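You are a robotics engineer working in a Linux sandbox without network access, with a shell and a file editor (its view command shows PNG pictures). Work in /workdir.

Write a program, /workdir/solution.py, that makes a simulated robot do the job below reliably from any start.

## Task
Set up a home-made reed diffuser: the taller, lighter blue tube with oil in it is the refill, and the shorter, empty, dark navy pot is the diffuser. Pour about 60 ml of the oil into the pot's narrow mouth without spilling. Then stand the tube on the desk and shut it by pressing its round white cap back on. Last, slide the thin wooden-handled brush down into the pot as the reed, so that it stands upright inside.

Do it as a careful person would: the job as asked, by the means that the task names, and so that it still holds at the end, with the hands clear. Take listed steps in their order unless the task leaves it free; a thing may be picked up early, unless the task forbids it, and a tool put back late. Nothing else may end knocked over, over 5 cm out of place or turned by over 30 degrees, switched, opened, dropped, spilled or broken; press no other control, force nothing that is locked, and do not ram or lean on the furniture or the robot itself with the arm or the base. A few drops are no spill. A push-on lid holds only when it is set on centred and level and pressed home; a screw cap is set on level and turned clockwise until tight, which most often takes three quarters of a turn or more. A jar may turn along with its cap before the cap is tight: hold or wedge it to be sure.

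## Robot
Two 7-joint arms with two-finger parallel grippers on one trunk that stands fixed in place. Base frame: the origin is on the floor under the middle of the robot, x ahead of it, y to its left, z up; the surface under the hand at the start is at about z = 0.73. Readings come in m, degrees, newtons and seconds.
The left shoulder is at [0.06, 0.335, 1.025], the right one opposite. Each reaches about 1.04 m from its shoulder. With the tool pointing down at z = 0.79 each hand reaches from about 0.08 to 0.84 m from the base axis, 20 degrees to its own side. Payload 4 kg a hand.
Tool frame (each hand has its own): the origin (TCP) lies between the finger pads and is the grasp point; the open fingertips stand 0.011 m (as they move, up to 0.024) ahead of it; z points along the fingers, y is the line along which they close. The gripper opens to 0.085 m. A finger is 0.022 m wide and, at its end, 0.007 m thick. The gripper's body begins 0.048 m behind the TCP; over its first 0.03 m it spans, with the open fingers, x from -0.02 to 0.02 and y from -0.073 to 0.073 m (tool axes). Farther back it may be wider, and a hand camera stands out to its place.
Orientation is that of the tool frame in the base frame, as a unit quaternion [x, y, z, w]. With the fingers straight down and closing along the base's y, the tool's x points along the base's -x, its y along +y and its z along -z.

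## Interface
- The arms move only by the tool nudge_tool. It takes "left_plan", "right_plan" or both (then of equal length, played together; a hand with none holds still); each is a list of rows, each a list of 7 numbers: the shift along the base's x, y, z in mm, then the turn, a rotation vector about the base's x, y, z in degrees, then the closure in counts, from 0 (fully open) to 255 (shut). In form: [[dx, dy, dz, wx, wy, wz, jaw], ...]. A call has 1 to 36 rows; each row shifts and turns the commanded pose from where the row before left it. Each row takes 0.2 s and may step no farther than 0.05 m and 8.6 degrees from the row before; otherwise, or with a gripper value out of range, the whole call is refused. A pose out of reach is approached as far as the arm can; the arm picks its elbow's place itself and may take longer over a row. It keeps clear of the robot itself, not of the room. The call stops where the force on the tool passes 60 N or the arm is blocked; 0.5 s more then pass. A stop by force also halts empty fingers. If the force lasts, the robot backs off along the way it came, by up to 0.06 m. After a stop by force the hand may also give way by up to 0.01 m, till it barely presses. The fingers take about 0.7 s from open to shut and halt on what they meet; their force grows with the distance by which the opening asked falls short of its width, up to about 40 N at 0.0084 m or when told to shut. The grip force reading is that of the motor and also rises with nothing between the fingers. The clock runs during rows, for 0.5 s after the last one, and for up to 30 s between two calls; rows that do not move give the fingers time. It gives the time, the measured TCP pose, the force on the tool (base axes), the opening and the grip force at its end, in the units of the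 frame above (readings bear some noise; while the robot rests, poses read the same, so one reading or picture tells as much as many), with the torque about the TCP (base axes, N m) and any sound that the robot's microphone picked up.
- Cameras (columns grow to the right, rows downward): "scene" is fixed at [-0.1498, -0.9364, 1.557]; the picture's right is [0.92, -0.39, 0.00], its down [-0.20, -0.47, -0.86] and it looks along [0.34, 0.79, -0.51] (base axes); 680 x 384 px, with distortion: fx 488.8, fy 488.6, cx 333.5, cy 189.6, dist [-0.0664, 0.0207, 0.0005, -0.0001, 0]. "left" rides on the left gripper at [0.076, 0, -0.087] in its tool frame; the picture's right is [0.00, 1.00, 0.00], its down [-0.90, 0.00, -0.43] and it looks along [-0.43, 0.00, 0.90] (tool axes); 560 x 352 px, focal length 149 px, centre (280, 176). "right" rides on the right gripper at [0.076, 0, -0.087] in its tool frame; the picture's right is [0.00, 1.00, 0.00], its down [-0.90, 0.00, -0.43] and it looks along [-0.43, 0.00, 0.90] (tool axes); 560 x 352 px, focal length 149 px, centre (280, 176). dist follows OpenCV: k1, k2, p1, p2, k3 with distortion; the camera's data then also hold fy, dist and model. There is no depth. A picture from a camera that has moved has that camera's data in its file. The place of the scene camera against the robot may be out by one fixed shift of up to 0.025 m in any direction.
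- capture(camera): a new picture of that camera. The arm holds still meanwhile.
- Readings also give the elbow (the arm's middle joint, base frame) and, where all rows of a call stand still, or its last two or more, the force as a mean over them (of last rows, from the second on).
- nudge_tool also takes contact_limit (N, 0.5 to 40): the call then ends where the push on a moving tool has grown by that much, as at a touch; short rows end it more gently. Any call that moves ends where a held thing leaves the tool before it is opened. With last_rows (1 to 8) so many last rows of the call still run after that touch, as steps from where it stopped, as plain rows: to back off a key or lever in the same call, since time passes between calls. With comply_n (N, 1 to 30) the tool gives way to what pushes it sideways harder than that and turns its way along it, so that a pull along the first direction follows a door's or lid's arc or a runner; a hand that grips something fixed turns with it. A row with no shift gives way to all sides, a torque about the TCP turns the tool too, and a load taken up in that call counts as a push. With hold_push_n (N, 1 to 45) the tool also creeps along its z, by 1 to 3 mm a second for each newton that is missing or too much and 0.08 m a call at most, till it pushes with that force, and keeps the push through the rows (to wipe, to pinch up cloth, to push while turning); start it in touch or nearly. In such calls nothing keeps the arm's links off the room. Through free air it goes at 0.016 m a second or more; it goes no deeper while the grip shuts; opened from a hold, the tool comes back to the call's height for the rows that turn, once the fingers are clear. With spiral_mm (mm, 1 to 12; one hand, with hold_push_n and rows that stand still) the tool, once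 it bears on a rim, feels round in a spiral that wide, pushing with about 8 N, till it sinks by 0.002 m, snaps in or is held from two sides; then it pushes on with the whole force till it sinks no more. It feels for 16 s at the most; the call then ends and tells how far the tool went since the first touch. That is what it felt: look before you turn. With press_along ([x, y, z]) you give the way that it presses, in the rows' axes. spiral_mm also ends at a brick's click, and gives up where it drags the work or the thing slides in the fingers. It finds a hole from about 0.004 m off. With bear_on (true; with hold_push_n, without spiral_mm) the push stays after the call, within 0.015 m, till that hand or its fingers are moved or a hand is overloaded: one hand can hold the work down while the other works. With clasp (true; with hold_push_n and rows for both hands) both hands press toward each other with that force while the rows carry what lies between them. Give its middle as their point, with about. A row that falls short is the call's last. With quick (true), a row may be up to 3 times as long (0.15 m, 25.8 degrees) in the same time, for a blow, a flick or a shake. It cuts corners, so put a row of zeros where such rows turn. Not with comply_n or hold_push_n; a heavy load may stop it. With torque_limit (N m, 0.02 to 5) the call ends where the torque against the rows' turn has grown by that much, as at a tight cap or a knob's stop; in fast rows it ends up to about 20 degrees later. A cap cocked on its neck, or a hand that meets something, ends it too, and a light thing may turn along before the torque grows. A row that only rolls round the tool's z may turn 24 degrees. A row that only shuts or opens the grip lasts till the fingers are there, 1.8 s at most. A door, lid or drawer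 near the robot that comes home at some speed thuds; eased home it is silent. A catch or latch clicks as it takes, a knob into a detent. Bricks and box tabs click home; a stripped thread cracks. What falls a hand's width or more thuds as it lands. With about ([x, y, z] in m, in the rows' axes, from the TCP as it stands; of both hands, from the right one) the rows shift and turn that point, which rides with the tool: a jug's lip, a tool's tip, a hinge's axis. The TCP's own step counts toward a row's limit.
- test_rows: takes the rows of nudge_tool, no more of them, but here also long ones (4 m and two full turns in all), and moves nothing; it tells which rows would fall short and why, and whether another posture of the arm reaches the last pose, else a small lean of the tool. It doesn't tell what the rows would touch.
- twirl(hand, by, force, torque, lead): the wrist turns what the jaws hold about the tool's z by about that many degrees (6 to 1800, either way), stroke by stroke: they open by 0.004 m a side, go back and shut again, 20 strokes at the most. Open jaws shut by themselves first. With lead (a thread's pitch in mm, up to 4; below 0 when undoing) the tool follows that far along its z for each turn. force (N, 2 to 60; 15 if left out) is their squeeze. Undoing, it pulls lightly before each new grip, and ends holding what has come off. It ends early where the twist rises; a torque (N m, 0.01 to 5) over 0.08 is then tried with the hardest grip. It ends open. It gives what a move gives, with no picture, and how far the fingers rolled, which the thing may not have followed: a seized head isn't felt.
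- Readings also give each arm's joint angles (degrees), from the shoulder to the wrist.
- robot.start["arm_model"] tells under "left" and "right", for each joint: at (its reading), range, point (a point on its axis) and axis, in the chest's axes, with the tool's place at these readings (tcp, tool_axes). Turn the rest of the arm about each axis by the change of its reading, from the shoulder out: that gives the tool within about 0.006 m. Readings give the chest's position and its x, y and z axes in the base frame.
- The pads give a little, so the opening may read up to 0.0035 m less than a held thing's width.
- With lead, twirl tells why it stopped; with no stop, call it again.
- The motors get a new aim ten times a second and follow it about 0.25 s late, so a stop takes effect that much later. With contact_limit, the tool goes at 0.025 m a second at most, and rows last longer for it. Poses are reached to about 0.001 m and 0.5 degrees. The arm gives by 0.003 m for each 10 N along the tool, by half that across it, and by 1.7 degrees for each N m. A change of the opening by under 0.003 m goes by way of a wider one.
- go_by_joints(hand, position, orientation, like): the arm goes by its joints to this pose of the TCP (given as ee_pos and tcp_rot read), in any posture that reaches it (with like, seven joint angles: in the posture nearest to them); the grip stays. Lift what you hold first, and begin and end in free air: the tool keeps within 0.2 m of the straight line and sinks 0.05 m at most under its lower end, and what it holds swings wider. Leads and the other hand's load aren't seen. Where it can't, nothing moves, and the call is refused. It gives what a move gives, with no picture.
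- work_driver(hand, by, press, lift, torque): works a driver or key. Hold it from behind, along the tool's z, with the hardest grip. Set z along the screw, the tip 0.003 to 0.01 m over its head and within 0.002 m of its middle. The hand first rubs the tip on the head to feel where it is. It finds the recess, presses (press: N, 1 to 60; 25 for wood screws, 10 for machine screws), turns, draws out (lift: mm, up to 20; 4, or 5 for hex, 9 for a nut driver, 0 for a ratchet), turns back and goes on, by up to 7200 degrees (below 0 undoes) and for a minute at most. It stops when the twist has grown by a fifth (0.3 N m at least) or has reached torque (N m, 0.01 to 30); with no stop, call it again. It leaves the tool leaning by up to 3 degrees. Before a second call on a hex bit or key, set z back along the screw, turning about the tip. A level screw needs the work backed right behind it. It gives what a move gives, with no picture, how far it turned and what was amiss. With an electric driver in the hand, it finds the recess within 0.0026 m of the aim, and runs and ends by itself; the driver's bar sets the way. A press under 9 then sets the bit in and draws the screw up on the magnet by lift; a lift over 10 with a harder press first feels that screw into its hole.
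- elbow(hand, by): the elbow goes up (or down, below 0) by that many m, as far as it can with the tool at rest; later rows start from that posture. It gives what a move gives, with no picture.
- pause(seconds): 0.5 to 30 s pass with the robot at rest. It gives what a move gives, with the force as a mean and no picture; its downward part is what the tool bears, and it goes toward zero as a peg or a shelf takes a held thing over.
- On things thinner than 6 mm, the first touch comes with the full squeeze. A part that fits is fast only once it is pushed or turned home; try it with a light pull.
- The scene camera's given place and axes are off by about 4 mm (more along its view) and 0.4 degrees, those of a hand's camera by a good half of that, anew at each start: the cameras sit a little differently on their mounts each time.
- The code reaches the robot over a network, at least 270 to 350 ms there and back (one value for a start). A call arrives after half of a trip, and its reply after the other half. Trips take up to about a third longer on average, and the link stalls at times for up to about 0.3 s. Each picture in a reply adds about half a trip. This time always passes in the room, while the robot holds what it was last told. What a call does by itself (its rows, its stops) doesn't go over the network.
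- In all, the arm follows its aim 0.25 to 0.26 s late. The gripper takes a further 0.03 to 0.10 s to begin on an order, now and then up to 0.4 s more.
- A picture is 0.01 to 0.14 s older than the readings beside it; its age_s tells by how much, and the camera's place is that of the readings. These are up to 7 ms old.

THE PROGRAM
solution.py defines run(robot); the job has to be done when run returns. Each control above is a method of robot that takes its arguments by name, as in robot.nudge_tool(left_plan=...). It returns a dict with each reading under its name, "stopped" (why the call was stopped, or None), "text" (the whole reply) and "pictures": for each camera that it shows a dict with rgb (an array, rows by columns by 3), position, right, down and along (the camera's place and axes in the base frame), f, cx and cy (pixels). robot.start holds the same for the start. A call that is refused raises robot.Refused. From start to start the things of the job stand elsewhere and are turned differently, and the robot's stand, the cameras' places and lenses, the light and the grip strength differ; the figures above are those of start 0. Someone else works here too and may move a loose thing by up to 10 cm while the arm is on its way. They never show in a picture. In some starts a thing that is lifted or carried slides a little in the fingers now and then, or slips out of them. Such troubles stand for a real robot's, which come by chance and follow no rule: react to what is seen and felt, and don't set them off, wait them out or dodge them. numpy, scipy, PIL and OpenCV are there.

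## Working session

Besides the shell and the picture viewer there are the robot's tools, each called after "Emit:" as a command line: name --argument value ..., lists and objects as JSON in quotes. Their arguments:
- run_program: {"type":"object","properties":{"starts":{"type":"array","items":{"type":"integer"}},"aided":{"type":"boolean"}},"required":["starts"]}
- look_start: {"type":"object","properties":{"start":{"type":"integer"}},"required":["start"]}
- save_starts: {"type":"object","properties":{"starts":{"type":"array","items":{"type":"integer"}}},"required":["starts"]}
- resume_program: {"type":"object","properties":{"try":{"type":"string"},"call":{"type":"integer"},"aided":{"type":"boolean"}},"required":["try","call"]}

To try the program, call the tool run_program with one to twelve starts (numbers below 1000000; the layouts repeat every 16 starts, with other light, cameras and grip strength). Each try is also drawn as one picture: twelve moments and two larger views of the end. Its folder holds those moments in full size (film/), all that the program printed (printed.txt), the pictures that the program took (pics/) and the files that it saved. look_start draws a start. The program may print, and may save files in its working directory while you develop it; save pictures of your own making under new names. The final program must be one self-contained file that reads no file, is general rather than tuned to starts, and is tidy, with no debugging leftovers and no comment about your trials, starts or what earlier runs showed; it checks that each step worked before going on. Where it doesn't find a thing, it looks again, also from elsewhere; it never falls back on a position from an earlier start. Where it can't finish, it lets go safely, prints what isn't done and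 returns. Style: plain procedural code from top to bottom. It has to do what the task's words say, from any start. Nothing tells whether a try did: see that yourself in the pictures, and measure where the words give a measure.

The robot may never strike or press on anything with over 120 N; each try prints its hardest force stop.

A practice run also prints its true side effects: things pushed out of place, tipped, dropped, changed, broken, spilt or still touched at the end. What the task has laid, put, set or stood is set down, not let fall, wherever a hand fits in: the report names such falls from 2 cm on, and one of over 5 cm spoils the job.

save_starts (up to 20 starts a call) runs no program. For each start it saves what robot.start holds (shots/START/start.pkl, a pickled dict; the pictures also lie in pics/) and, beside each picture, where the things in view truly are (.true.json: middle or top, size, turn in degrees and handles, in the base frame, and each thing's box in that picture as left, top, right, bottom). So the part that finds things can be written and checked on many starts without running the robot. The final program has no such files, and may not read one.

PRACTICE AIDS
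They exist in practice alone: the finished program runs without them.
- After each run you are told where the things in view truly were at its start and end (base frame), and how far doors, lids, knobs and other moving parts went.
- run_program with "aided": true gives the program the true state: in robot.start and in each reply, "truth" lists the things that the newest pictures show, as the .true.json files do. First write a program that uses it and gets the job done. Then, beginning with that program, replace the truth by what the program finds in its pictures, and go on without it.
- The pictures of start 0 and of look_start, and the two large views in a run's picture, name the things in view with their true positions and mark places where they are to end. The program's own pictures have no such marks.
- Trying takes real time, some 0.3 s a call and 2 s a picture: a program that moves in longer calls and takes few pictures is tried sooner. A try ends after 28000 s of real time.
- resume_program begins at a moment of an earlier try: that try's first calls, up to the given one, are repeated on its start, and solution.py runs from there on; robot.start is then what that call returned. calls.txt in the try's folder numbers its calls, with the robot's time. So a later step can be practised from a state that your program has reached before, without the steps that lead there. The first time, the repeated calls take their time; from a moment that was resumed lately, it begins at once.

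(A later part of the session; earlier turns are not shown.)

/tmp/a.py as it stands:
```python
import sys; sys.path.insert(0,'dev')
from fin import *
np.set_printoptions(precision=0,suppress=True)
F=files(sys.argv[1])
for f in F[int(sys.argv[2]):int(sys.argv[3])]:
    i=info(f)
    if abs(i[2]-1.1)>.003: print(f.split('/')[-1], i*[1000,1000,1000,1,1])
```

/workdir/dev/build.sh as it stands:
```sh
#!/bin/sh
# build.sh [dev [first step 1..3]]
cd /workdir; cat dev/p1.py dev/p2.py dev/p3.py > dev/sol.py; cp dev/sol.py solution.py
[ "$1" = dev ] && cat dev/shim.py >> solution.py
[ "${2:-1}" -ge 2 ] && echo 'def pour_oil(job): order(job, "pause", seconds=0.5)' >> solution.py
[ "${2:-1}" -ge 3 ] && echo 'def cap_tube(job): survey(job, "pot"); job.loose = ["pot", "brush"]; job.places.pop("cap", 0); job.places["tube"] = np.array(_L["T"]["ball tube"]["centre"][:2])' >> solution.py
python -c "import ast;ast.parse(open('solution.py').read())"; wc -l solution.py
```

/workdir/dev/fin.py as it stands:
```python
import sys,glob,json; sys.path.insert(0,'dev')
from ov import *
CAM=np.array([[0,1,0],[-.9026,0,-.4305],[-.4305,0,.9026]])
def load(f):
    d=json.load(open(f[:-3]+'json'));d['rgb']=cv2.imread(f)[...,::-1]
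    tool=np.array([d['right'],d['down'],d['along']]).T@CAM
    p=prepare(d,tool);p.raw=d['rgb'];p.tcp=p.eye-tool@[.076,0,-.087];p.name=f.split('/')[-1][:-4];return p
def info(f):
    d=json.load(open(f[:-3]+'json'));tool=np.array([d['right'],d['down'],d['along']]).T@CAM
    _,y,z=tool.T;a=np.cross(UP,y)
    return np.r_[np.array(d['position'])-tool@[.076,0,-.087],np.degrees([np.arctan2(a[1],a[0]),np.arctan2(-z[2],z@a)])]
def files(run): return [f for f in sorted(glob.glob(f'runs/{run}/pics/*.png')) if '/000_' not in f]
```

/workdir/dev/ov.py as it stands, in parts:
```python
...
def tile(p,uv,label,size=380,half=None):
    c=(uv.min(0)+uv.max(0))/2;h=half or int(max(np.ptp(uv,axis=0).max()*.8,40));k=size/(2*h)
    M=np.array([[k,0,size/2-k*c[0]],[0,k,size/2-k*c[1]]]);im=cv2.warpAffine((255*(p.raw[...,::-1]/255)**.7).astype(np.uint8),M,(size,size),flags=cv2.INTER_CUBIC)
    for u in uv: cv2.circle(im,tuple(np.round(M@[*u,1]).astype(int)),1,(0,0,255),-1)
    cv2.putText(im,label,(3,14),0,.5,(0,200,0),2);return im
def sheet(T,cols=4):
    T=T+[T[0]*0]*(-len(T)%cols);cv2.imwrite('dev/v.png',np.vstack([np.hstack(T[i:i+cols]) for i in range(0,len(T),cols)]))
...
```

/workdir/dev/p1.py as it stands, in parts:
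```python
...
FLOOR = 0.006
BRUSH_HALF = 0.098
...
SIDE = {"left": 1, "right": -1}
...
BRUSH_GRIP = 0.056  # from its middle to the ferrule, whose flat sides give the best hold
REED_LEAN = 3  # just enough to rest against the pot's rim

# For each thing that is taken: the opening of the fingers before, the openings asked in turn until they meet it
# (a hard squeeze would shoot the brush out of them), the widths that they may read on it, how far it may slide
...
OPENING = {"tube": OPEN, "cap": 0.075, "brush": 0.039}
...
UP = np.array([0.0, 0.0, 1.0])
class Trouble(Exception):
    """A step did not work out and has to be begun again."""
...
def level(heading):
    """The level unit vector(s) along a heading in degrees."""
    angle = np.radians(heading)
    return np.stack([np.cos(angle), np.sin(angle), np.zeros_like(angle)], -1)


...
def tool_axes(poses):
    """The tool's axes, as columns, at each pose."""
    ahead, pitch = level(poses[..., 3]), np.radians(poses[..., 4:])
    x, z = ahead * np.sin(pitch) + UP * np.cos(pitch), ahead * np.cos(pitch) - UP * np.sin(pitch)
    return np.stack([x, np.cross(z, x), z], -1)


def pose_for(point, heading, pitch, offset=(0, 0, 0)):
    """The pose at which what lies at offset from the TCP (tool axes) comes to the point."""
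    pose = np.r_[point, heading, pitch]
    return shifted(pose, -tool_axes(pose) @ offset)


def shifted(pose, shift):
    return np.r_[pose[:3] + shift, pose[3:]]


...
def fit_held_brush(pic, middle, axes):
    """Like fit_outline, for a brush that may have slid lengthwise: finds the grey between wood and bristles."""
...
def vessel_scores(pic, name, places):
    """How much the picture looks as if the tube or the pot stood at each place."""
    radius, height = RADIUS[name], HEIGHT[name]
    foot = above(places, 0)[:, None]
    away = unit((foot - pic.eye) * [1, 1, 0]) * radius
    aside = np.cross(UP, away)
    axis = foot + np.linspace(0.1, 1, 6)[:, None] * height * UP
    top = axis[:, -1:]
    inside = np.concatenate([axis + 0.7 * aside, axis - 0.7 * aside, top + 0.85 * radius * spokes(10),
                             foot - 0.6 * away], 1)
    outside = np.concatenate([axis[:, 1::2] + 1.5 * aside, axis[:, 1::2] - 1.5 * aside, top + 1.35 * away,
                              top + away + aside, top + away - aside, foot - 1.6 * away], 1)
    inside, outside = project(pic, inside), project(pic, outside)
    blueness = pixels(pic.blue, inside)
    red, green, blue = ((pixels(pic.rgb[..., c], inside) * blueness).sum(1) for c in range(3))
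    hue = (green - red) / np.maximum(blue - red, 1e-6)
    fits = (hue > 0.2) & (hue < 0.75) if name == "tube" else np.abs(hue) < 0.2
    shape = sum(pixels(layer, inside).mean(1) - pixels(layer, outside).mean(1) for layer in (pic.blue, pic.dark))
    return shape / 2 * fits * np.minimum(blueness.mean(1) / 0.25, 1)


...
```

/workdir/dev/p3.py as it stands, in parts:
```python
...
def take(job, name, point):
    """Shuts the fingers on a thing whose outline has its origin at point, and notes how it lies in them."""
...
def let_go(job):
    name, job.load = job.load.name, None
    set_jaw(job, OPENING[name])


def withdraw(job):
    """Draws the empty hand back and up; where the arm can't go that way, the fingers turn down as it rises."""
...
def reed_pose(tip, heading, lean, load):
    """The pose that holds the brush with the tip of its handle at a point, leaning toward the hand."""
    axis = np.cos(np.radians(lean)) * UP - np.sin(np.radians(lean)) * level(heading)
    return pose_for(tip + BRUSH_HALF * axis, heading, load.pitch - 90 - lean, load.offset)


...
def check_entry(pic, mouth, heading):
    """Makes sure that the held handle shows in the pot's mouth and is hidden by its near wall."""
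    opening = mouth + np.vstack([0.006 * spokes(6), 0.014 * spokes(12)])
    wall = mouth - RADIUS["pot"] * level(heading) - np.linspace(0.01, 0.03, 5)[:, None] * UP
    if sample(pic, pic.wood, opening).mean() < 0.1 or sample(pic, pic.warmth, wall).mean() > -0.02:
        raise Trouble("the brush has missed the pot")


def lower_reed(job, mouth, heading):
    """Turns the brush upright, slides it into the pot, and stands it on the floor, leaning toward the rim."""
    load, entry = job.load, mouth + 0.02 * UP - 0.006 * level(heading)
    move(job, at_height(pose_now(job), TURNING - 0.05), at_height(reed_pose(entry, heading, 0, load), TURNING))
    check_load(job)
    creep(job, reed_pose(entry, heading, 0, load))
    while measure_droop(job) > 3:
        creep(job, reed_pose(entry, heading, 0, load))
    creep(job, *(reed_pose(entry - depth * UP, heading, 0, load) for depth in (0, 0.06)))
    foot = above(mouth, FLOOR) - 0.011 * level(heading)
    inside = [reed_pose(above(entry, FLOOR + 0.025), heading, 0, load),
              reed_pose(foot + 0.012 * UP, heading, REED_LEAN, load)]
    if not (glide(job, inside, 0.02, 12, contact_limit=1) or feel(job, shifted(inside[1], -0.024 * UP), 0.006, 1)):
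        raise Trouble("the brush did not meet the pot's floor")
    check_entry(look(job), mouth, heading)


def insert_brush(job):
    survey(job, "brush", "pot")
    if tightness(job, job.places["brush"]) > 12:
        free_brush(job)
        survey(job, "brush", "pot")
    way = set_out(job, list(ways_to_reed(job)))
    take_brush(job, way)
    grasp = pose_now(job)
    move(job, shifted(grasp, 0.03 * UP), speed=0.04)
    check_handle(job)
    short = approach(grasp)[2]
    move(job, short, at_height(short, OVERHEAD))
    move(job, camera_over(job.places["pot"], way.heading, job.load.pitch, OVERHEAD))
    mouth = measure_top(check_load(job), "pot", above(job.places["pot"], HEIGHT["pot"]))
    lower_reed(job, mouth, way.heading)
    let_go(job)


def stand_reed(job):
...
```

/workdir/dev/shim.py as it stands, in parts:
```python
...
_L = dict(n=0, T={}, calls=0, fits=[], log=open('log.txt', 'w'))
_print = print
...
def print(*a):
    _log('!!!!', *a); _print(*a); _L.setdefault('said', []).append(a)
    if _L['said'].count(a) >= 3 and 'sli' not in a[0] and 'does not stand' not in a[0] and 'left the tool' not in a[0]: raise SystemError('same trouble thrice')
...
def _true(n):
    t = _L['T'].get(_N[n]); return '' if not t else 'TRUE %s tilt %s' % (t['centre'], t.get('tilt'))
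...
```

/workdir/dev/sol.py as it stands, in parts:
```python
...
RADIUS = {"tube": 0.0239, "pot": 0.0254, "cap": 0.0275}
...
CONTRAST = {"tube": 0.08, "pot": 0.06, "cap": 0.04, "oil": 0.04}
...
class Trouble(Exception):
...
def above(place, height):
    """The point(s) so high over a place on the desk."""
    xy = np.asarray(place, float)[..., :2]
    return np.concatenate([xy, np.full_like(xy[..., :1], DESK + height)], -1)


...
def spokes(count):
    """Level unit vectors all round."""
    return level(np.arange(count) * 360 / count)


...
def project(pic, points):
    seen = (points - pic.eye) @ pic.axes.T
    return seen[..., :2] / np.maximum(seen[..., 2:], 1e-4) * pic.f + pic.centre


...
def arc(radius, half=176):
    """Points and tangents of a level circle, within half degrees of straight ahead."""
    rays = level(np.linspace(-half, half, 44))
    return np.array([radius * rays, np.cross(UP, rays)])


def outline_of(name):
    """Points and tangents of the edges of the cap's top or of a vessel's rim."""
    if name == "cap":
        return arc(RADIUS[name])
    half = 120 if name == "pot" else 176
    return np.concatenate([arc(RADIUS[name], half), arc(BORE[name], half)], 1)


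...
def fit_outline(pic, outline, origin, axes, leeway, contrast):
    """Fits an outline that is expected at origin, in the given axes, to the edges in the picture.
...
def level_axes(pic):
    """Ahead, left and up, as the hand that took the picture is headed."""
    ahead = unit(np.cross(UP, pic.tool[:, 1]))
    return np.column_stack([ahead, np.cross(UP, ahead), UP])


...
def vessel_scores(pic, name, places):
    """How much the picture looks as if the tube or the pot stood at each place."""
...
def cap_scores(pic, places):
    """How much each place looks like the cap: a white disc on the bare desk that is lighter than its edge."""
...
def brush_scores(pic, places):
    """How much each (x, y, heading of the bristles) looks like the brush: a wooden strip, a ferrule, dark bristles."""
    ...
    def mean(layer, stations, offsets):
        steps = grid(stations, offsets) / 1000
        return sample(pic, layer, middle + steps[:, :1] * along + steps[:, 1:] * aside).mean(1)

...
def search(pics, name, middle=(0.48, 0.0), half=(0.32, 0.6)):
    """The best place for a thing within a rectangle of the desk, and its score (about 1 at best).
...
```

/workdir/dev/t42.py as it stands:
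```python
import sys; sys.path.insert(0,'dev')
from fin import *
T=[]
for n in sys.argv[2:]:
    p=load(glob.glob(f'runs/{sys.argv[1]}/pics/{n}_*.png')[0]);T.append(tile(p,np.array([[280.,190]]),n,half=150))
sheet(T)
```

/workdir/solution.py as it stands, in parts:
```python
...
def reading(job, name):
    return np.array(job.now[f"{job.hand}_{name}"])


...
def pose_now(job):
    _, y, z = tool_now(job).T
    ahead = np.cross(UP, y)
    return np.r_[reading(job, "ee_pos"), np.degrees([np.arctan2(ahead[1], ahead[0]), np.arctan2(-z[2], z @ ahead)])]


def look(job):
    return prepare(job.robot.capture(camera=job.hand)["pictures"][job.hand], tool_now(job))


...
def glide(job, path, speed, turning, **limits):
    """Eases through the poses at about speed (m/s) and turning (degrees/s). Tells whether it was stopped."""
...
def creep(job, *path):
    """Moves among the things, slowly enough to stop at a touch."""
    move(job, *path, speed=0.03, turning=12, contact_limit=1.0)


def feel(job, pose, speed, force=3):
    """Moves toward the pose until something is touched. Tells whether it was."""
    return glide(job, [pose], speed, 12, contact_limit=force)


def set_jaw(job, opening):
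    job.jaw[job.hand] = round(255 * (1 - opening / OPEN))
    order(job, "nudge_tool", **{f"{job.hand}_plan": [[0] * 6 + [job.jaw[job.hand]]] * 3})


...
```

Emit:
resume_program --try "049_start119" --call 160 --aided true

```text
start 119: the program ran to its end; ended at 411 s after 9 calls; force stops 0; side effects: none; picture: runs/051_start119/film.png
truly, at the start (base frame, m): ball tube middle [0.447, -0.066, 0.797], turned -112.0 degrees; brush pot middle [0.481, 0.093, 0.785], turned -67.0 degrees; dusting brush middle [0.45, -0.222, 0.734], turned -180.0 degrees; brush pot top [0.481, 0.093, 0.736], turned -67.0 degrees; sponge middle [0.595, 0.13, 0.746]; ball tube cap middle [0.4, -0.15, 0.741], turned 180.0 degrees
truly, at the end (base frame, m): ball tube middle [0.375, -0.021, 0.797], turned -113.0 degrees; brush pot middle [0.481, 0.093, 0.785], turned -67.0 degrees; dusting brush middle [0.487, 0.079, 0.828], turned -166.0 degrees; brush pot top [0.481, 0.093, 0.736], turned -67.0 degrees; ball tube cap middle [0.375, -0.021, 0.869], turned -180.0 degrees; table tennis ball middle [0.648, -0.07, 0.754], turned -112.0 degrees; table tennis ball middle [0.62, -0.115, 0.754], turned -15.0 degrees; sponge middle [0.595, 0.13, 0.746]; plastic tub middle [0.867, 0.012, 0.956], turned 180.0 degrees; table tennis ball middle [0.7, -0.065, 0.754], turned 151.0 degrees; table tennis ball middle [0.635, -0.18, 0.754], turned 179.0 degrees; table tennis ball middle [0.69, -0.125, 0.754], turned 82.0 degrees; ball tray middle [0.66, -0.13, 0.746], turned 180.0 degrees; wooden riser middle [0.867, 0.012, 0.809], turned 180.0 degrees; cracked ball middle [0.696, -0.197, 0.751], turned -83.0 degrees
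held [491.3  58.7 891.5 104.8   1.8] w 18.2 F [-1.  -0.1 -0.1] {'name': 'dusting brush', 'centre': [0.485, 0.084, 0.834], 'size': [0.018, 0.008, 0.196], 'yaw': -165.0, 'tilt': 5, 'foot_top_z': [0.736, 0.932]} [0.481, 0.093, 0.785]
open [491.3  58.7 891.5 104.7   1.8] w 39.199999999999996 F [-0.2 -0.4 -0.1] {'name': 'dusting brush', 'centre': [0.487, 0.079, 0.828], 'size': [0.018, 0.008, 0.196], 'yaw': -166.0, 'tilt': 21, 'foot_top_z': [0.735, 0.921]} [0.481, 0.093, 0.785]
later [491.3  58.7 891.5 104.8   1.8] w 39.199999999999996 F [ 0.1 -0.1 -0.4] {'name': 'dusting brush', 'centre': [0.487, 0.079, 0.828], 'size': [0.018, 0.008, 0.196], 'yaw': -166.0, 'tilt': 21, 'foot_top_z': [0.735, 0.921]} [0.481, 0.093, 0.785]
away [ 504.5    4.6 1097.9  104.9   59.9] w 84.9 F [0.  0.7 0.2] {'name': 'dusting brush', 'centre': [0.487, 0.079, 0.828], 'size': [0.018, 0.008, 0.196], 'yaw': -166.0, 'tilt': 21, 'foot_top_z': [0.735, 0.921]} [0.481, 0.093, 0.785]
```

```bash
cd /workdir; cp dev/final_v5.py solution.py; cat dev/t35.py dev/t37.py; for r in 041 042 043; do python dev/t35.py $r; done; python dev/t42.py 049_start122 147 149 151 156; cp dev/v.png dev/v122.png;  python dev/t42.py 049_start119 184 186 188 193; python -c "
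import cv2,numpy as np
cv2.imwrite('dev/v2.png',np.vstack([cv2.imread('dev/v122.png'),cv2.imread('dev/v.png')]))"
```

```text
import sys,glob,pickle; sys.path.insert(0,'dev')
from ov import *
for d in sorted(sum((glob.glob(f'runs/{r}_start*') for r in sys.argv[1:]),[])):
    S=sorted(glob.glob(d+'/s*.pkl'),key=lambda f:int(f.split('/s')[-1][:-4]))
    last=None;fin=None
    for f in S[-10:]:
        r=pickle.load(open(f,'rb'));T={t['name']:t for t in r['truth']};h=r['hand'];n=r['now']
        p=pose_now(SimpleNamespace(now=n,hand=h))
        if 'dusting brush' not in T: continue
        if 'brush pot' in T: pot=np.array(T['brush pot']['centre'])
        if p[4]<25 and p[2]<.9: last=(p,T['dusting brush'],n[h+'_grip_width'])
        fin=T['dusting brush']
    if last is None: continue
    p,b,w=last;a=level(p[3]);c=(np.array(b['centre'])-pot)*1000;t=np.radians(b['tilt'])
    print(d[5:],'pitch %.0f w %.1f z %.0f tilt %s along %.1f side %.1f foot %.1f rim %.1f -> %s'%(p[4]+94.5,w*1000,b['centre'][2]*1000,b['tilt'],c@a,c@np.cross(UP,a),c@a+98*np.sin(t),c@a-6*np.sin(t),fin['tilt']))
import sys,glob,pickle; sys.path.insert(0,'dev')
from ov import *
for d in sorted(sum((glob.glob(f'runs/{r}_start*') for r in sys.argv[1:]),[])):
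    import re
    out=[]
    for l in open(d+'/log.txt'):
        m=re.match(r'\s+pic (\d+)',l)
        if m: n=int(m[1])
        m=re.search(r'load brush .*pitch (\S+) slid (\S+) tilt (\S+) at.*tilt (\d+)',l)
        if m: out.append('p%d:%.0f/%.0f s%s d%.0f'%(n,float(m[1]),float(m[3]),m[2],90+float(m[3])-int(m[4]) if float(m[3])>-45 else int(m[4])))
        if l.startswith('!!!!') and 'brush' in l: out.append('\n      '+l.split(':',1)[1].strip()[:60])
    print(d,' | '.join(out))
041_start71 pitch 101 w 17.8 z 834 tilt 4 along -15.3 side 1.0 foot -8.4 rim -15.7 -> 6
041_start73 pitch 102 w 18.1 z 834 tilt 3 along -17.0 side -1.0 foot -11.9 rim -17.3 -> 5
041_start74 pitch 96 w 17.9 z 834 tilt 3 along -16.5 side -1.4 foot -11.4 rim -16.8 -> 5
041_start76 pitch 96 w 17.8 z 833 tilt 10 along -5.6 side -1.6 foot 11.4 rim -6.6 -> 21
041_start80 pitch 102 w 18.0 z 834 tilt 3 along -12.4 side -0.3 foot -7.2 rim -12.7 -> 8
041_start84 pitch 96 w 18.3 z 833 tilt 9 along -8.0 side -0.0 foot 7.3 rim -8.9 -> 21
041_start85 pitch 101 w 17.9 z 834 tilt 4 along -15.0 side 1.0 foot -8.2 rim -15.4 -> 7
041_start86 pitch 101 w 18.2 z 834 tilt 4 along -12.5 side 0.3 foot -5.7 rim -12.9 -> 8
041_start87 pitch 101 w 17.8 z 834 tilt 4 along -13.0 side -0.6 foot -6.2 rim -13.4 -> 8
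041_start88 pitch 101 w 17.8 z 834 tilt 4 along -13.6 side -0.5 foot -6.8 rim -14.0 -> 9
042_start43 pitch 102 w 18.0 z 834 tilt 3 along -16.0 side 2.2 foot -10.8 rim -16.3 -> 6
042_start45 pitch 101 w 18.0 z 834 tilt 3 along -13.8 side -2.2 foot -8.6 rim -14.1 -> 7
042_start51 pitch 101 w 17.9 z 834 tilt 6 along -12.2 side 1.1 foot -1.9 rim -12.8 -> 7
042_start63 pitch 101 w 18.1 z 834 tilt 4 along -15.5 side -0.0 foot -8.7 rim -15.9 -> 6
042_start69 pitch 102 w 18.0 z 834 tilt 6 along -12.0 side -1.9 foot -1.8 rim -12.6 -> 21
042_start70 pitch 101 w 18.0 z 833 tilt 8 along -6.7 side 0.4 foot 6.9 rim -7.5 -> 22
042_start71 pitch 101 w 18.0 z 834 tilt 6 along -13.1 side 1.5 foot -2.8 rim -13.7 -> 10
042_start76 pitch 106 w 17.9 z 834 tilt 5 along -11.5 side -2.0 foot -3.0 rim -12.1 -> 11
042_start84 pitch 101 w 18.4 z 833 tilt 9 along -13.0 side -2.1 foot 2.3 rim -13.9 -> 22
042_start87 pitch 102 w 17.9 z 834 tilt 3 along -13.5 side -1.3 foot -8.4 rim -13.8 -> 7
043_start45 pitch 111 w 17.9 z 834 tilt 4 along -11.4 side 0.1 foot -4.6 rim -11.8 -> 10
043_start51 pitch 106 w 18.1 z 834 tilt 3 along -17.6 side 2.5 foot -12.5 rim -17.9 -> 5
043_start63 pitch 106 w 18.2 z 834 tilt 4 along -14.6 side 0.2 foot -7.7 rim -15.0 -> 7
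043_start69 pitch 103 w 18.1 z 834 tilt 5 along -13.0 side -2.0 foot -4.5 rim -13.5 -> 8
043_start70 pitch 103 w 17.8 z 834 tilt 5 along -9.8 side 1.0 foot -1.3 rim -10.3 -> 13
043_start71 pitch 110 w 18.0 z 834 tilt 4 along -13.3 side 0.4 foot -6.5 rim -13.8 -> 8
043_start76 pitch 108 w 18.0 z 834 tilt 4 along -12.1 side -1.2 foot -5.3 rim -12.5 -> 9
043_start84 pitch 108 w 18.1 z 834 tilt 4 along -13.0 side -0.0 foot -6.2 rim -13.4 -> 8
```

View /workdir/dev/v2.png

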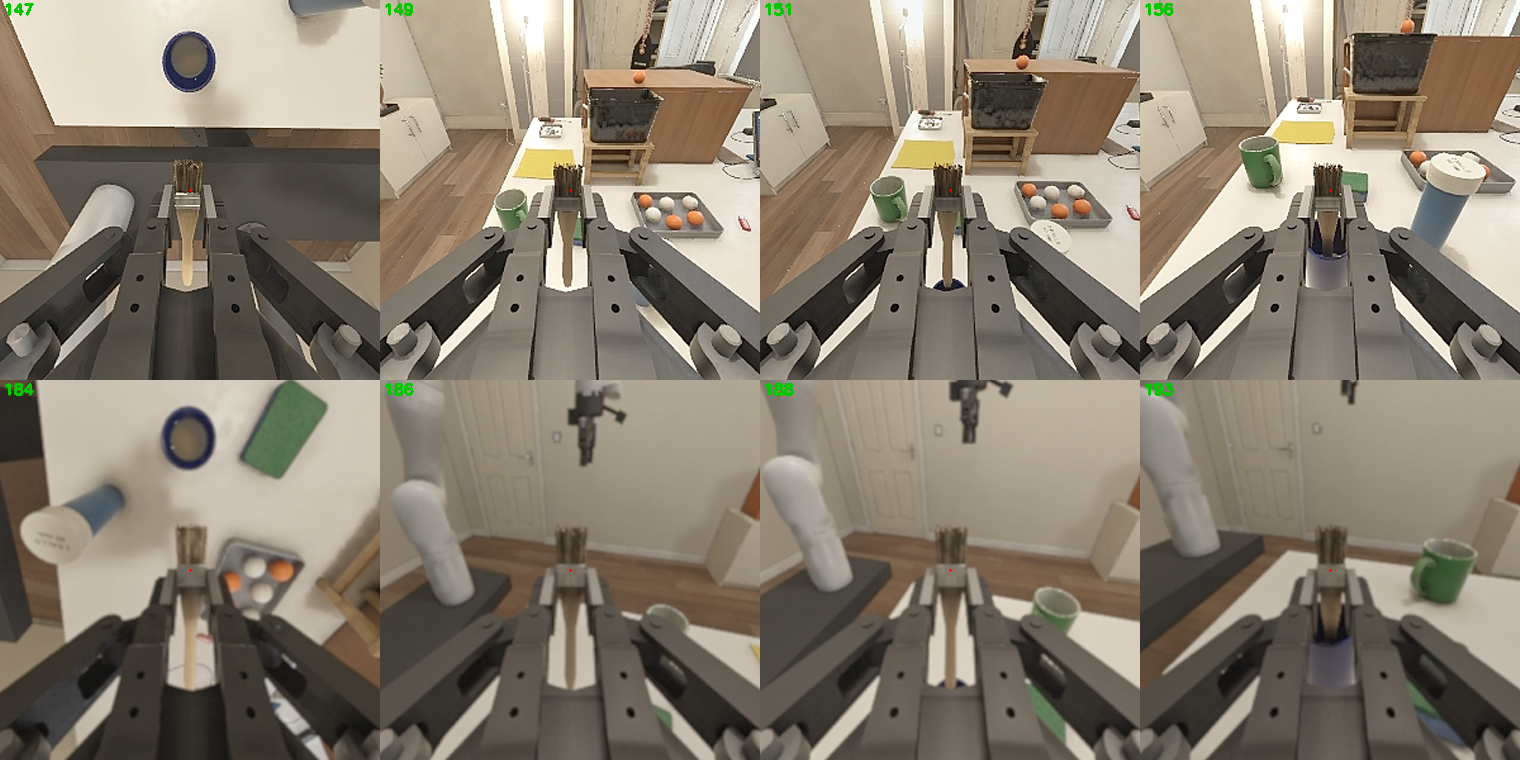

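```bash
cd /workdir; python /tmp/a.py 049_start116 0 110; echo; python /tmp/a.py 049_start122 0 24
```

```text
018_right.png [ 463. -195.  924.  105.   30.]
021_right.png [ 466. -200.  831.  105.   30.]
023_right.png [ 451. -151.  801.  105.   30.]
026_right.png [ 451. -151.  802.  105.   30.]
029_right.png [ 450. -150.  848.  105.   30.]
030_right.png [ 450. -150.  848.  105.   30.]
035_right.png [463. -58. 867. 105.  30.]
058_right.png [472. -99. 924. 105.  30.]
061_right.png [ 476. -105.  831.  105.   30.]
063_right.png [462. -52. 801. 105.  30.]
066_right.png [462. -52. 801. 105.  30.]
068_right.png [461. -54. 849. 105.  30.]
071_right.png [442.  12. 854. 111.  30.]
073_right.png [422.  74. 852. 116.  30.]
076_right.png [403. 138. 853. 122.  30.]
078_right.png [383. 203. 853. 127.  30.]
081_right.png [384. 202. 857. 128.  57.]
083_right.png [383. 203. 852. 128.  30.]
089_right.png [464. -59. 805. 105.  31.]
110_right.png [ 464. -108.  923.   90.   30.]
112_right.png [ 466. -118.  830.   90.   30.]
115_right.png [464. -60. 803.  90.  30.]
117_right.png [465. -61. 803.  90.  30.]
119_right.png [464. -61. 849.  90.  30.]
120_right.png [464. -61. 849.  90.  30.]
126_right.png [463. -61. 826.  90.  30.]
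146_right.png [ 462. -105.  926.   90.   30.]
148_right.png [ 462. -113.  829.   90.   30.]
150_right.png [464. -57. 802.  90.  30.]
153_right.png [464. -57. 802.  90.  30.]
155_right.png [464. -58. 848.  90.  30.]
156_right.png [464. -58. 848.  90.  30.]
160_right.png [464. -57. 848.  90.  29.]
180_right.png [ 476. -102.  923.  105.   30.]
182_right.png [ 476. -108.  831.  105.   30.]
184_right.png [464. -55. 801. 105.  30.]
186_right.png [464. -55. 802. 105.  30.]
189_right.png [464. -55. 850. 105.  30.]
191_right.png [443.  11. 872. 110.  29.]
193_right.png [423.  73. 875. 117.  30.]
195_right.png [404. 142. 873. 122.  30.]
198_right.png [381. 205. 873. 127.  30.]
200_right.png [377. 215. 874. 128.  57.]
202_right.png [383. 206. 874. 128.  30.]
208_right.png [463. -58. 822. 105.  30.]
226_right.png [ 462. -106.  925.   90.   30.]
229_right.png [ 461. -113.  829.   90.   30.]
231_right.png [463. -60. 803.  90.  30.]
233_right.png [463. -60. 803.  90.  30.]
235_right.png [462. -60. 852.  90.  30.]
237_right.png [445.  10. 855. 101.  30.]
239_right.png [428.  75. 854. 112.  30.]
242_right.png [410. 145. 859. 124.  31.]
244_right.png [393. 215. 862. 135.  32.]
246_right.png [386. 221. 869. 135.  59.]
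248_right.png [354. 268. 858. 135.  67.]
250_right.png [357. 263. 853. 135.  91.]
253_right.png [360. 261. 856. 135.  99.]
255_right.png [360. 261. 859. 135. 104.]
257_right.png [360. 261. 859. 135. 105.]
261_right.png [367. 255. 850. 135.  80.]
265_right.png [392. 231. 867. 135.  33.]
267_right.png [409. 159. 869. 124.  33.]
269_right.png [427.  87. 867. 112.  32.]
271_right.png [447.  16. 867. 102.  32.]
273_right.png [462. -55. 871.  90.  32.]
279_right.png [463. -55. 816.  90.  32.]
298_left.png [ 349. -200.  923.  180.   90.]
302_left.png [ 352. -200.  786.  180.   90.]
305_left.png [540. -54. 922. 180.  90.]
308_left.png [466. -60. 908. 180.  90.]
336_right.png [ 395. -203.  925.   89.  100.]
338_right.png [ 399. -200.  808.   90.  100.]
345_right.png [ 398. -211.  786.   90.  100.]
348_right.png [374. 230. 973. 135. 100.]
350_right.png [ 341.  280. 1063.  135.   10.]
352_right.png [ 342.  280. 1011.  135.   10.]
356_right.png [350. 269. 895. 135.  10.]

018_right.png [ 429. -108.  924.  120.   30.]
021_right.png [ 418. -107.  830.  120.   30.]
023_right.png [395. -68. 802. 120.  30.]
026_right.png [395. -68. 802. 120.  30.]
028_right.png [395. -67. 850. 120.  30.]
031_right.png [397.   3. 850. 120.  30.]
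034_right.png [398.  74. 851. 120.  30.]
037_right.png [399.  74. 855. 120.  58.]
039_right.png [369. 115. 851. 120.  65.]
042_right.png [374. 107. 851. 120.  90.]
045_right.png [375. 105. 855. 120.  98.]
048_right.png [375. 104. 857. 120. 102.]
050_right.png [374. 104. 858. 120. 103.]
056_right.png [379.  98. 841. 120.  78.]
060_right.png [389.  78. 848. 120.  31.]
062_right.png [406.  22. 850. 120.  31.]
069_right.png [406.  22. 803. 120.  31.]
```

```bash
cd /workdir; cat dev/ov.py; cat > dev/t44.py <<'EOF'
import sys; sys.path.insert(0,'dev')
from fin import *
np.set_printoptions(precision=1,suppress=True)
T=[]
run='049_start116';F=files(run)
for n in ('078','081','198','200','244','246'):
    i=[k for k,f in enumerate(F) if f'/{n}_' in f][0]
    k=max(j for j in range(i) if abs(info(F[j])[2]-1.1)<.003)
    V=[load(f) for f in F[k-3:k+1]];pot,sc=search(V,'pot')
    p=load(F[i]);g=above(pot,.11);axes=level_axes(p)
    v,s=fit_outline(p,outline_of('pot'),g,axes,(.011,.011,.006,0),CONTRAST['pot']);top=g+axes@v[:3]
    o=fit_outline(p,arc(RADIUS['pot'],100),top,axes,(0,0,0,0),CONTRAST['pot'])[1]
    print(n,pot*1000,round(sc,2),v*1000,round(s,2),round(o,2),top*1000)
    T.append(tile(p,project(p,top+outline_of('pot')[0][::3]@axes.T),n,half=50))
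sheet(T)
EOF
python dev/t44.py
```

```text
import sys,pickle; sys.path.insert(0,'dev')
from sol import *
np.set_printoptions(precision=1,suppress=True,linewidth=200)
def lp(run,n):
    r=pickle.load(open(f'runs/{run}/{n if isinstance(n,str) else "s%d"%n}.pkl','rb'));h=r['hand'];d=r['now']
    p=prepare(r['pictures'][h],Rotation.from_quat(d[h+'_tcp_rot']).as_matrix());p.tcp=np.array(d[h+'_ee_pos']);p.raw=r['pictures'][h]['rgb'];p.T={t['name']:t for t in r.get('truth') or [] if 'centre' in t};p.now=d;p.hand=h;return p
def tile(p,uv,label,size=380,half=None):
    c=(uv.min(0)+uv.max(0))/2;h=half or int(max(np.ptp(uv,axis=0).max()*.8,40));k=size/(2*h)
    M=np.array([[k,0,size/2-k*c[0]],[0,k,size/2-k*c[1]]]);im=cv2.warpAffine((255*(p.raw[...,::-1]/255)**.7).astype(np.uint8),M,(size,size),flags=cv2.INTER_CUBIC)
    for u in uv: cv2.circle(im,tuple(np.round(M@[*u,1]).astype(int)),1,(0,0,255),-1)
    cv2.putText(im,label,(3,14),0,.5,(0,200,0),2);return im
def sheet(T,cols=4):
    T=T+[T[0]*0]*(-len(T)%cols);cv2.imwrite('dev/v.png',np.vstack([np.hstack(T[i:i+cols]) for i in range(0,len(T),cols)]))
def drawn(p,o,origin,axes,v): return project(p,origin+(v[:3]+o[0]@Rotation.from_rotvec([0,v[3],0],degrees=True).as_matrix().T)@axes.T)
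if __name__=='__main__':
    T=[]
    for a in sys.argv[1:]:
        if '_' in a: run=a;F=pickle.load(open(f'runs/{run}/fits.pkl','rb'));continue
        if a[0]=='p': T.append(tile(lp(run,int(a[1:])),np.array([[280.,190]]),f'{run} {a}',half=110));continue
        n,o,origin,axes,lee,(v,s)=F[int(a)];p=lp(run,n);T.append(tile(p,drawn(p,o,origin,axes,v),f'{run} fit{a} pic{n} {s:.2f}'))
    sheet(T)
078 [323.5 281.5] 0.88 [ 16.  -10.4  -3.5   0. ] 0.62 0.29 [322.  300.6 836.5]
081 [323.5 281.5] 0.88 [ 15.7 -10.1  -4.5  -0. ] 0.91 0.9 [321.9 300.1 835.5]
198 [323.  284.5] 0.92 [20.9 -8.2 -9.7  0. ] 0.58 0.52 [317.  306.1 830.3]
200 [323.  284.5] 0.92 [14.  -8.9 -5.4 -0. ] 0.84 0.87 [321.5 301.  834.6]
244 [323.  284.5] 0.92 [ 13.6 -11.2  -3.6   0. ] 0.66 0.38 [321.3 302.  836.4]
246 [323.  284.5] 0.92 [ 12.7 -10.4  -5.4  -0. ] 0.85 0.98 [321.3 300.8 834.6]
```

```bash
cd /workdir; cat > dev/t45.py <<'EOF'
import sys; sys.path.insert(0,'dev')
from fin import *
np.set_printoptions(precision=2,suppress=True)
T=[];T2=[];T3=[]
run='049_start116';F=files(run)
V=[load(f) for f in F[:4]];pot,sc=search(V,'pot');true=np.array([.322,.301])
for p in V:
    print(p.name,vessel_scores(p,'pot',np.array([pot,true])),search([p],'pot',true,(.04,.04))[0]*1000)
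    pts=np.vstack([above(true,.11)+RADIUS['pot']*spokes(16),above(true,0)+RADIUS['pot']*spokes(16)])
    T.append(tile(p,project(p,pts),p.name,half=50,size=300))
    p.raw=np.repeat((p.blue*255).astype(np.uint8)[...,None],3,2);T2.append(tile(p,project(p,pts),'blue',half=50,size=300))
    p.raw=np.repeat((p.dark*255).astype(np.uint8)[...,None],3,2);T3.append(tile(p,project(p,pts),'dark',half=50,size=300))
sheet(T+T2+T3)
EOF
python dev/t45.py
```

```text
003_left [0.35 0.87] [322.5 299. ]
006_right [0.9  0.66] [320.5 287. ]
008_left [0.14 0.83] [315.5 300.5]
011_right [0.85 0.59] [327.5 280. ]
```

View /workdir/dev/v.png

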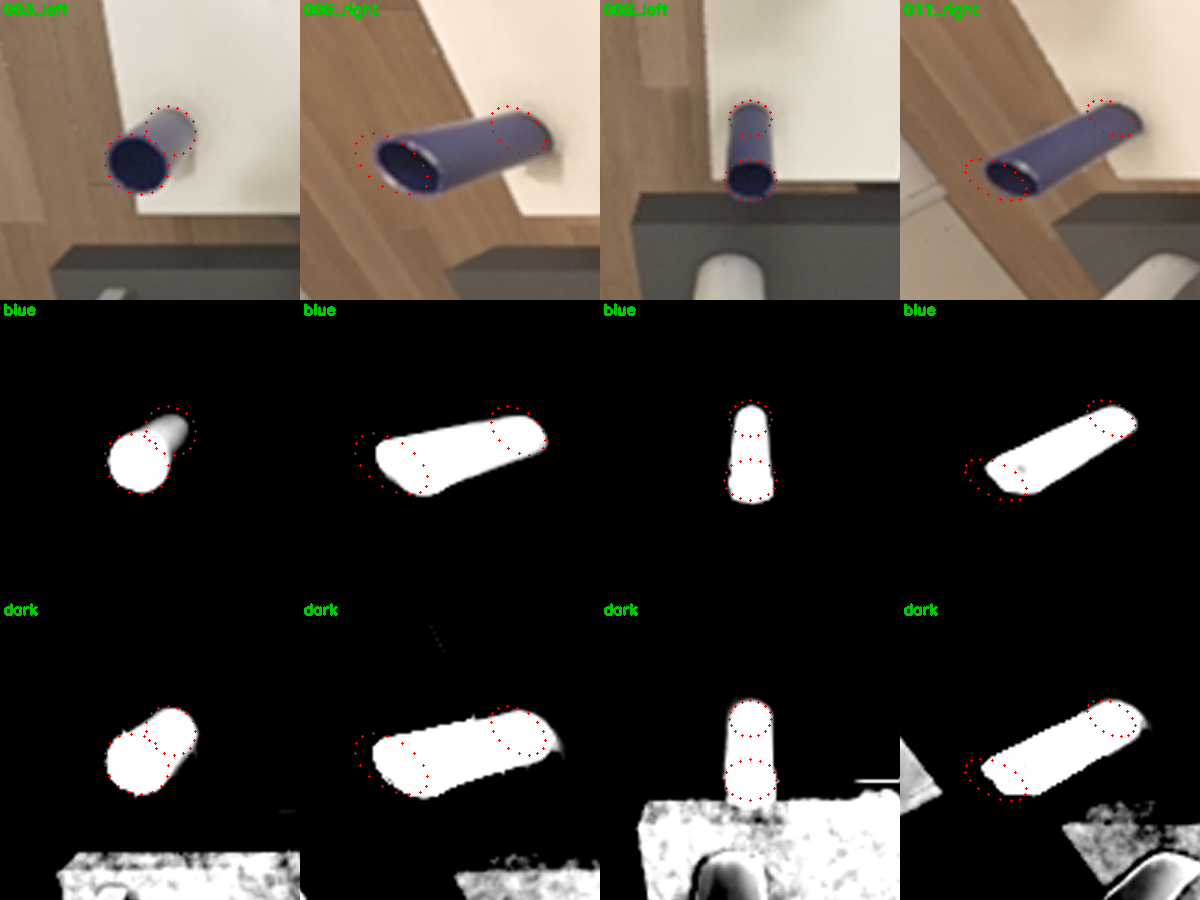

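```bash
cd /workdir; nproc; ls shots | head -30 | tr '\n' ' '; ls shots/3 shots/3/pics; cat > dev/t46.py <<'EOF'
import sys,os; sys.path.insert(0,'dev')
os.environ['OMP_NUM_THREADS']='1'
from fin import *
import sol
from multiprocessing import Pool
N={'tube':'ball tube','pot':'brush pot','cap':'ball tube cap','brush':'dusting brush'}
TR={}
for f in glob.glob('shots/*/pics/*.true.json')+glob.glob('shots/*/*.true.json'):
    s=int(f.split('/')[1])%16;d=json.load(open(f));d=d if isinstance(d,list) else d.get('things',d)
    for t in d:
        if 'centre' in t: TR.setdefault(s,{})[t['name']]=np.array(t['centre'][:2])
old=sol.scores
def mk(k):
    def scores(pics,name,places):
        marks=[(brush_scores(pic, places) if name == "brush" else cap_scores(pic, places) if name == "cap" else vessel_scores(pic, name, places))
               *(1-k*np.maximum(np.linalg.norm(places[:,:2]-pic.eye[:2],axis=1)-.25,0)) for pic in pics]
        return np.sort(marks,0)[-2:].mean(0)
    return scores
def one(d):
    run=d[5:];s=int(run.split('start')[1])%16;V=[load(f) for f in files(run)[:4]];out=[]
    for fn in (old,mk(.8)):
        sol.scores=fn
        for n in N:
            p,sc=sol.search(V,n);out.append((np.linalg.norm(p[:2]-TR[s][N[n]])*1000,sc))
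    return run,np.array(out)
if __name__=='__main__':
    D=sorted(sum((glob.glob(f'runs/{r}_start*') for r in sys.argv[1:]),[]))
    with Pool(4) as P: R=P.map(one,D)
    A=np.array([r[1] for r in R]);np.set_printoptions(precision=2)
    print('mean',A[...,0].mean(0));print('max',A[...,0].max(0));print('min score',A[...,1].min(0))
    for run,a in R:
        if a[:,0].max()>9: print(run,a[:,0].round(0))
EOF
time python dev/t46.py 027 028 031 038 044 048 049
```

```text
2
0 1 10 11 12 13 14 15 16 17 18 19 2 20 21 22 23 24 25 26 27 28 29 3 30 31 4 5 6 7 shots/3:
pics
start.pkl

shots/3/pics:
000_left.json
000_left.png
000_left.true.json
000_right.json
000_right.png
000_right.true.json
000_scene.json
000_scene.png
000_scene.true.json
mean [3.9  4.58 2.92 2.67 3.34 2.66 2.99 2.81]
max [ 8.   18.11  9.22  7.5   8.    7.28  9.22  7.5 ]
min score [0.89 0.76 0.81 1.04 0.82 0.75 0.8  1.  ]
027_start47 [ 6. 12.  4.  2.  6.  4.  4.  2.]
027_start49 [ 6. 12.  2.  4.  2.  2.  2.  4.]
027_start51 [ 8. 11.  7.  3.  8.  1.  7.  3.]
038_start81 [ 4. 14.  6.  4.  5.  5.  6.  4.]
044_start95 [ 5. 12.  1.  2.  5.  1.  1.  2.]
049_start116 [ 5. 18.  2.  3.  5.  0.  4.  3.]
049_start122 [7. 7. 9. 8. 7. 7. 9. 8.]
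real	5m51.427s
user	10m22.155s
sys	0m29.425s
```

```bash
cd /workdir; mkdir -p dev_bak049 && cp dev/p[123].py dev/shim.py dev_bak049/; cat > dev/e36.py <<'EOF'
def sub(f,a,b):
    s=open(f).read();assert s.count(a)==1,(f,a,s.count(a));open(f,'w').write(s.replace(a,b))
sub('dev/p1.py','''"""How much the picture looks as if the tube or the pot stood at each place."""''','''"""How much the picture looks as if the tube or the pot stood at each place; far places count less."""''')
sub('dev/p1.py','''    return shape / 2 * fits * np.minimum(blueness.mean(1) / 0.25, 1)''','''    nearness = np.minimum(1.2 - 0.8 * np.linalg.norm(places - pic.eye[:2], axis=1), 1)
    return shape / 2 * fits * nearness * np.minimum(blueness.mean(1) / 0.25, 1)''')
sub('dev/p1.py','''REED_LEAN = 3  # just enough to rest against the pot's rim
''','''REED_LEAN = 3  # just enough to rest against the pot's rim
REED_SLANT = 21  # with its foot at one wall and its neck at the other
''')
sub('dev/p3.py','''def lower_reed(job, mouth, heading):
    """Turns the brush upright, slides it into the pot, and stands it on the floor, leaning toward the rim."""
''','''def ground_reed(job, mouth, heading, first):
    """Leads the brush by way of the first pose down to the pot's floor, close to the near wall."""
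    low = reed_pose(above(mouth, FLOOR + 0.012) - 0.013 * level(heading), heading, REED_LEAN, job.load)
    if not (glide(job, [first, low], 0.02, 12, contact_limit=1) or feel(job, shifted(low, -0.024 * UP), 0.006, 1)):
        raise Trouble("the brush did not meet the pot's floor")


def lower_reed(job, mouth, heading):
    """Turns the brush upright, slides it into the pot, and stands it on the floor."""
''')
sub('dev/p3.py','''    foot = above(mouth, FLOOR) - 0.011 * level(heading)
    inside = [reed_pose(above(entry, FLOOR + 0.025), heading, 0, load),
              reed_pose(foot + 0.012 * UP, heading, REED_LEAN, load)]
    if not (glide(job, inside, 0.02, 12, contact_limit=1) or feel(job, shifted(inside[1], -0.024 * UP), 0.006, 1)):
        raise Trouble("the brush did not meet the pot's floor")
    check_entry(look(job), mouth, heading)
''','''    ground_reed(job, mouth, heading, reed_pose(above(entry, FLOOR + 0.025), heading, 0, load))
    check_entry(look(job), mouth, heading)


def straighten_reed(job, mouth, heading):
    """If the brush that was let go has slid aslant in the pot, takes it again and stands it up."""
    axes = tool_axes(np.r_[mouth, heading, -REED_SLANT]) * [1, -1, -1]
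    middle = above(mouth, FLOOR) + 0.02 * level(heading) + BRUSH_HALF * axes[:, 0]
    values, support = fit_held_brush(look(job), middle, axes)
    if support < 0.6 or abs(values[0]) > 0.006:
        return
    creep(job, pose_for(middle + BRUSH_GRIP * axes[:, 0], heading, pose_now(job)[4], (0, 0, 0.012)))
    try:
        take(job, "brush", middle)
        job.load.pitch += 90 + REED_SLANT
        ground_reed(job, mouth, heading, shifted(pose_now(job), 0.004 * axes[:, 0]))
    finally:
        let_go(job)
''')
sub('dev/p3.py','''    lower_reed(job, mouth, way.heading)
    let_go(job)
''','''    lower_reed(job, mouth, way.heading)
    let_go(job)
    straighten_reed(job, mouth, way.heading)
''')
EOF
python dev/e36.py && dev/build.sh dev && cat >> solution.py <<'EOF'
def _run(robot):
    hand = min(SIDE, key=lambda h: robot.start[h + "_ee_pos"][2])
    job = SimpleNamespace(robot=robot, now=robot.start, arms=None, hand=hand, heard="",
                          jaw={"left": 0, "right": 0}, loose=["tube", "pot", "cap", "brush"], places={},
                          views=[], clutter=None, load=None, spot=None, oil=None, keep=None, poured=0, stations=[])
    _L['job'] = job
    def show(tag):
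        look(job); _print(tag, pose_now(job) * [1000, 1000, 1000, 1, 1], 'w', reading(job, 'grip_width') * 1000, {k: v for k, v in _L['T'].get('dusting brush', {}).items() if k in ('centre', 'tilt', 'yaw')}, _true('pot'))
    show('held')
    mouth = above(_L['T']['brush pot']['centre'], 0.11)
    set_jaw(job, OPENING['brush']); show('open')
    lg = let_go
    globals()['let_go'] = lambda j: (show('again'), lg(j))
    straighten_reed(job, mouth, pose_now(job)[3]); show('after')
    withdraw(job); show('away')
EOF
```

```text
1377 solution.py
```

Emit:
resume_program --try "049_start122" --call 124 --aided true

```text
start 122: the program ran to its end; ended at 354 s after 9 calls; force stops 0; side effects: none; picture: runs/052_start122/film.png
truly, at the start (base frame, m): ball tube middle [0.398, -0.071, 0.797], turned 34.0 degrees; brush pot middle [0.34, 0.163, 0.785], turned 102.0 degrees; dusting brush middle [0.4, -0.222, 0.734], turned -180.0 degrees; brush pot top [0.34, 0.163, 0.736], turned 102.0 degrees; sponge middle [0.545, 0.13, 0.746]; mug middle [0.57, 0.3, 0.777], turned -140.0 degrees; ball tube cap middle [0.35, -0.15, 0.741], turned 180.0 degrees; table tennis ball middle [0.585, -0.18, 0.754], turned 179.0 degrees; table tennis ball middle [0.57, -0.115, 0.754], turned -15.0 degrees; plastic tub middle [0.817, 0.012, 0.956], turned 180.0 degrees
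truly, at the end (base frame, m): ball tube middle [0.408, 0.016, 0.797], turned 35.0 degrees; brush pot middle [0.34, 0.163, 0.785], turned 102.0 degrees; dusting brush middle [0.325, 0.164, 0.828], turned 96.0 degrees; brush pot top [0.34, 0.163, 0.736], turned 102.0 degrees; ball tube cap middle [0.408, 0.016, 0.868], turned -180.0 degrees
held [301.1 164.9 904.8  -0.    7. ] w 18.0 {'centre': [0.332, 0.165, 0.833], 'yaw': 90.0, 'tilt': 7} TRUE [0.34, 0.163, 0.785] tilt 0
open [301.1 164.9 904.8  -0.    7. ] w 39.699999999999996 {'centre': [0.325, 0.164, 0.828], 'yaw': 96.0, 'tilt': 21} TRUE [0.34, 0.163, 0.785] tilt 0
after [301.1 164.9 904.8  -0.    7. ] w 39.699999999999996 {'centre': [0.325, 0.164, 0.828], 'yaw': 96.0, 'tilt': 21} TRUE [0.34, 0.163, 0.785] tilt 0
away [ 246.9  164.4 1099.4   -0.1   59.9] w 85.1 {'centre': [0.325, 0.164, 0.828], 'yaw': 96.0, 'tilt': 21} TRUE [0.34, 0.163, 0.785] tilt 0
```

Emit:
resume_program --try "049_start119" --call 160 --aided true

```text
start 119: the program ran to its end; ended at 418 s after 15 calls; force stops 0; side effects: none; picture: runs/053_start119/film.png
truly, at the start (base frame, m): ball tube middle [0.447, -0.066, 0.797], turned -112.0 degrees; brush pot middle [0.481, 0.093, 0.785], turned -67.0 degrees; dusting brush middle [0.45, -0.222, 0.734], turned -180.0 degrees; brush pot top [0.481, 0.093, 0.736], turned -67.0 degrees; sponge middle [0.595, 0.13, 0.746]; ball tube cap middle [0.4, -0.15, 0.741], turned 180.0 degrees
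truly, at the end (base frame, m): ball tube middle [0.375, -0.021, 0.797], turned -113.0 degrees; brush pot middle [0.481, 0.093, 0.785], turned -67.0 degrees; dusting brush middle [0.485, 0.073, 0.834], turned -166.0 degrees; brush pot top [0.481, 0.093, 0.736], turned -67.0 degrees; ball tube cap middle [0.375, -0.021, 0.869], turned -180.0 degrees; table tennis ball middle [0.648, -0.07, 0.754], turned -112.0 degrees; sponge middle [0.595, 0.13, 0.746]; table tennis ball middle [0.62, -0.115, 0.754], turned -15.0 degrees; plastic tub middle [0.867, 0.012, 0.956], turned 180.0 degrees; table tennis ball middle [0.7, -0.065, 0.754], turned 151.0 degrees; table tennis ball middle [0.69, -0.125, 0.754], turned 82.0 degrees; table tennis ball middle [0.635, -0.18, 0.754], turned 179.0 degrees; ball tray middle [0.66, -0.13, 0.746], turned 180.0 degrees; wooden riser middle [0.867, 0.012, 0.809], turned 180.0 degrees; cracked ball middle [0.696, -0.197, 0.751], turned -83.0 degrees
held [491.1  58.5 891.3 104.8   1.8] w 17.7 {'centre': [0.485, 0.084, 0.834], 'yaw': -165.0, 'tilt': 5} TRUE [0.481, 0.093, 0.785] tilt 0
open [491.1  58.5 891.3 104.7   1.8] w 39.1 {'centre': [0.487, 0.079, 0.828], 'yaw': -166.0, 'tilt': 21} TRUE [0.481, 0.093, 0.785] tilt 0
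again [487.8  61.7 896.8 104.6  20. ] w 17.8 {'centre': [0.484, 0.075, 0.834], 'yaw': -166.0, 'tilt': 2} TRUE [0.481, 0.093, 0.785] tilt 0
after [487.8  61.6 896.9 104.5  20.1] w 39.199999999999996 {'centre': [0.485, 0.073, 0.834], 'yaw': -166.0, 'tilt': 3} TRUE [0.481, 0.093, 0.785] tilt 0
away [ 501.5   10.2 1098.3  104.4   59.8] w 85.1 {'centre': [0.485, 0.073, 0.834], 'yaw': -166.0, 'tilt': 3} TRUE [0.481, 0.093, 0.785] tilt 0
```

```bash
cd /workdir; cut -c1-190 runs/052_start122/log.txt runs/053_start119/log.txt | grep -v 'pic '
```

```text
  c2 t344 nudge r [301.1 164.9 904.8  -0.    7. ] w39.7 F [0.14, -0.11, -0.1] q [91, 62, -10, 94, 85, 94, -156]  
     ferrule 13.0 sup 0.99
  c6 t348 nudge r [246.3 164.2 911.6   0.1   7. ] w39.7 F [-0.6, 0.5, -0.2] q [94, 62, -16, 92, 83, 101, -156]  
  c7 t351 nudge r [ 247.   164.3 1099.6   -0.1   59.9] w39.7 F [0.3, -0.3, 0.3] q [64, 31, -41, 70, 49, 92, -102]  
  c8 t353 nudge r [ 246.9  164.4 1099.4   -0.1   59.9] w85.1 F [0.02, 0.17, 0.19] q [64, 31, -41, 70, 49, 93, -102]  
  c2 t397 nudge r [491.1  58.5 891.3 104.7   1.8] w39.1 F [0.15, 0.1, -0.04] q [7, 68, -5, 88, -82, 86, 156]  
     ferrule -3.0 sup 1.32
  c5 t400 nudge r [492.8  45.5 880.6 104.7   1.8] w39.1 F [0.0, 0.5, 0.0] q [6, 69, -5, 88, -81, 87, 156]  
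  c6 t402 nudge r [492.7  45.7 880.7 104.8   1.8] w17.8 F [0.08, -0.15, -0.05] q [6, 69, -5, 88, -81, 87, 156]  
  c7 t405 nudge r [490.   61.8 907.4 104.6  20.2] w17.8 F [0.2, 0.4, 0.0] q [13, 54, 1, 92, -77, 75, 144]  
  c8 t408 nudge r [487.8  61.7 896.8 104.6  20. ] w17.8 F [-0.3, 0.5, 0.3] q [13, 55, 0, 93, -77, 75, 146]  STOP stopped in row 12 (right hand): the force on the tool changed by as much as w
  c10 t410 nudge r [487.8  61.6 896.9 104.5  20.1] w39.2 F [0.11, -0.04, 0.03] q [13, 55, 0, 93, -77, 75, 146]  
  c12 t413 nudge r [500.8  11.4 915.7 104.5  20.1] w39.2 F [0.1, -1.0, 0.0] q [8, 53, 2, 92, -73, 79, 144]  
  c13 t416 nudge r [ 501.4   10.4 1098.3  104.4   59.8] w39.2 F [0.5, 0.4, 0.0] q [30, 29, 16, 67, -38, 85, 91]  
  c14 t418 nudge r [ 501.5   10.2 1098.3  104.4   59.8] w85.1 F [-0.04, -0.01, -0.17] q [30, 29, 16, 67, -38, 85, 92]  
```

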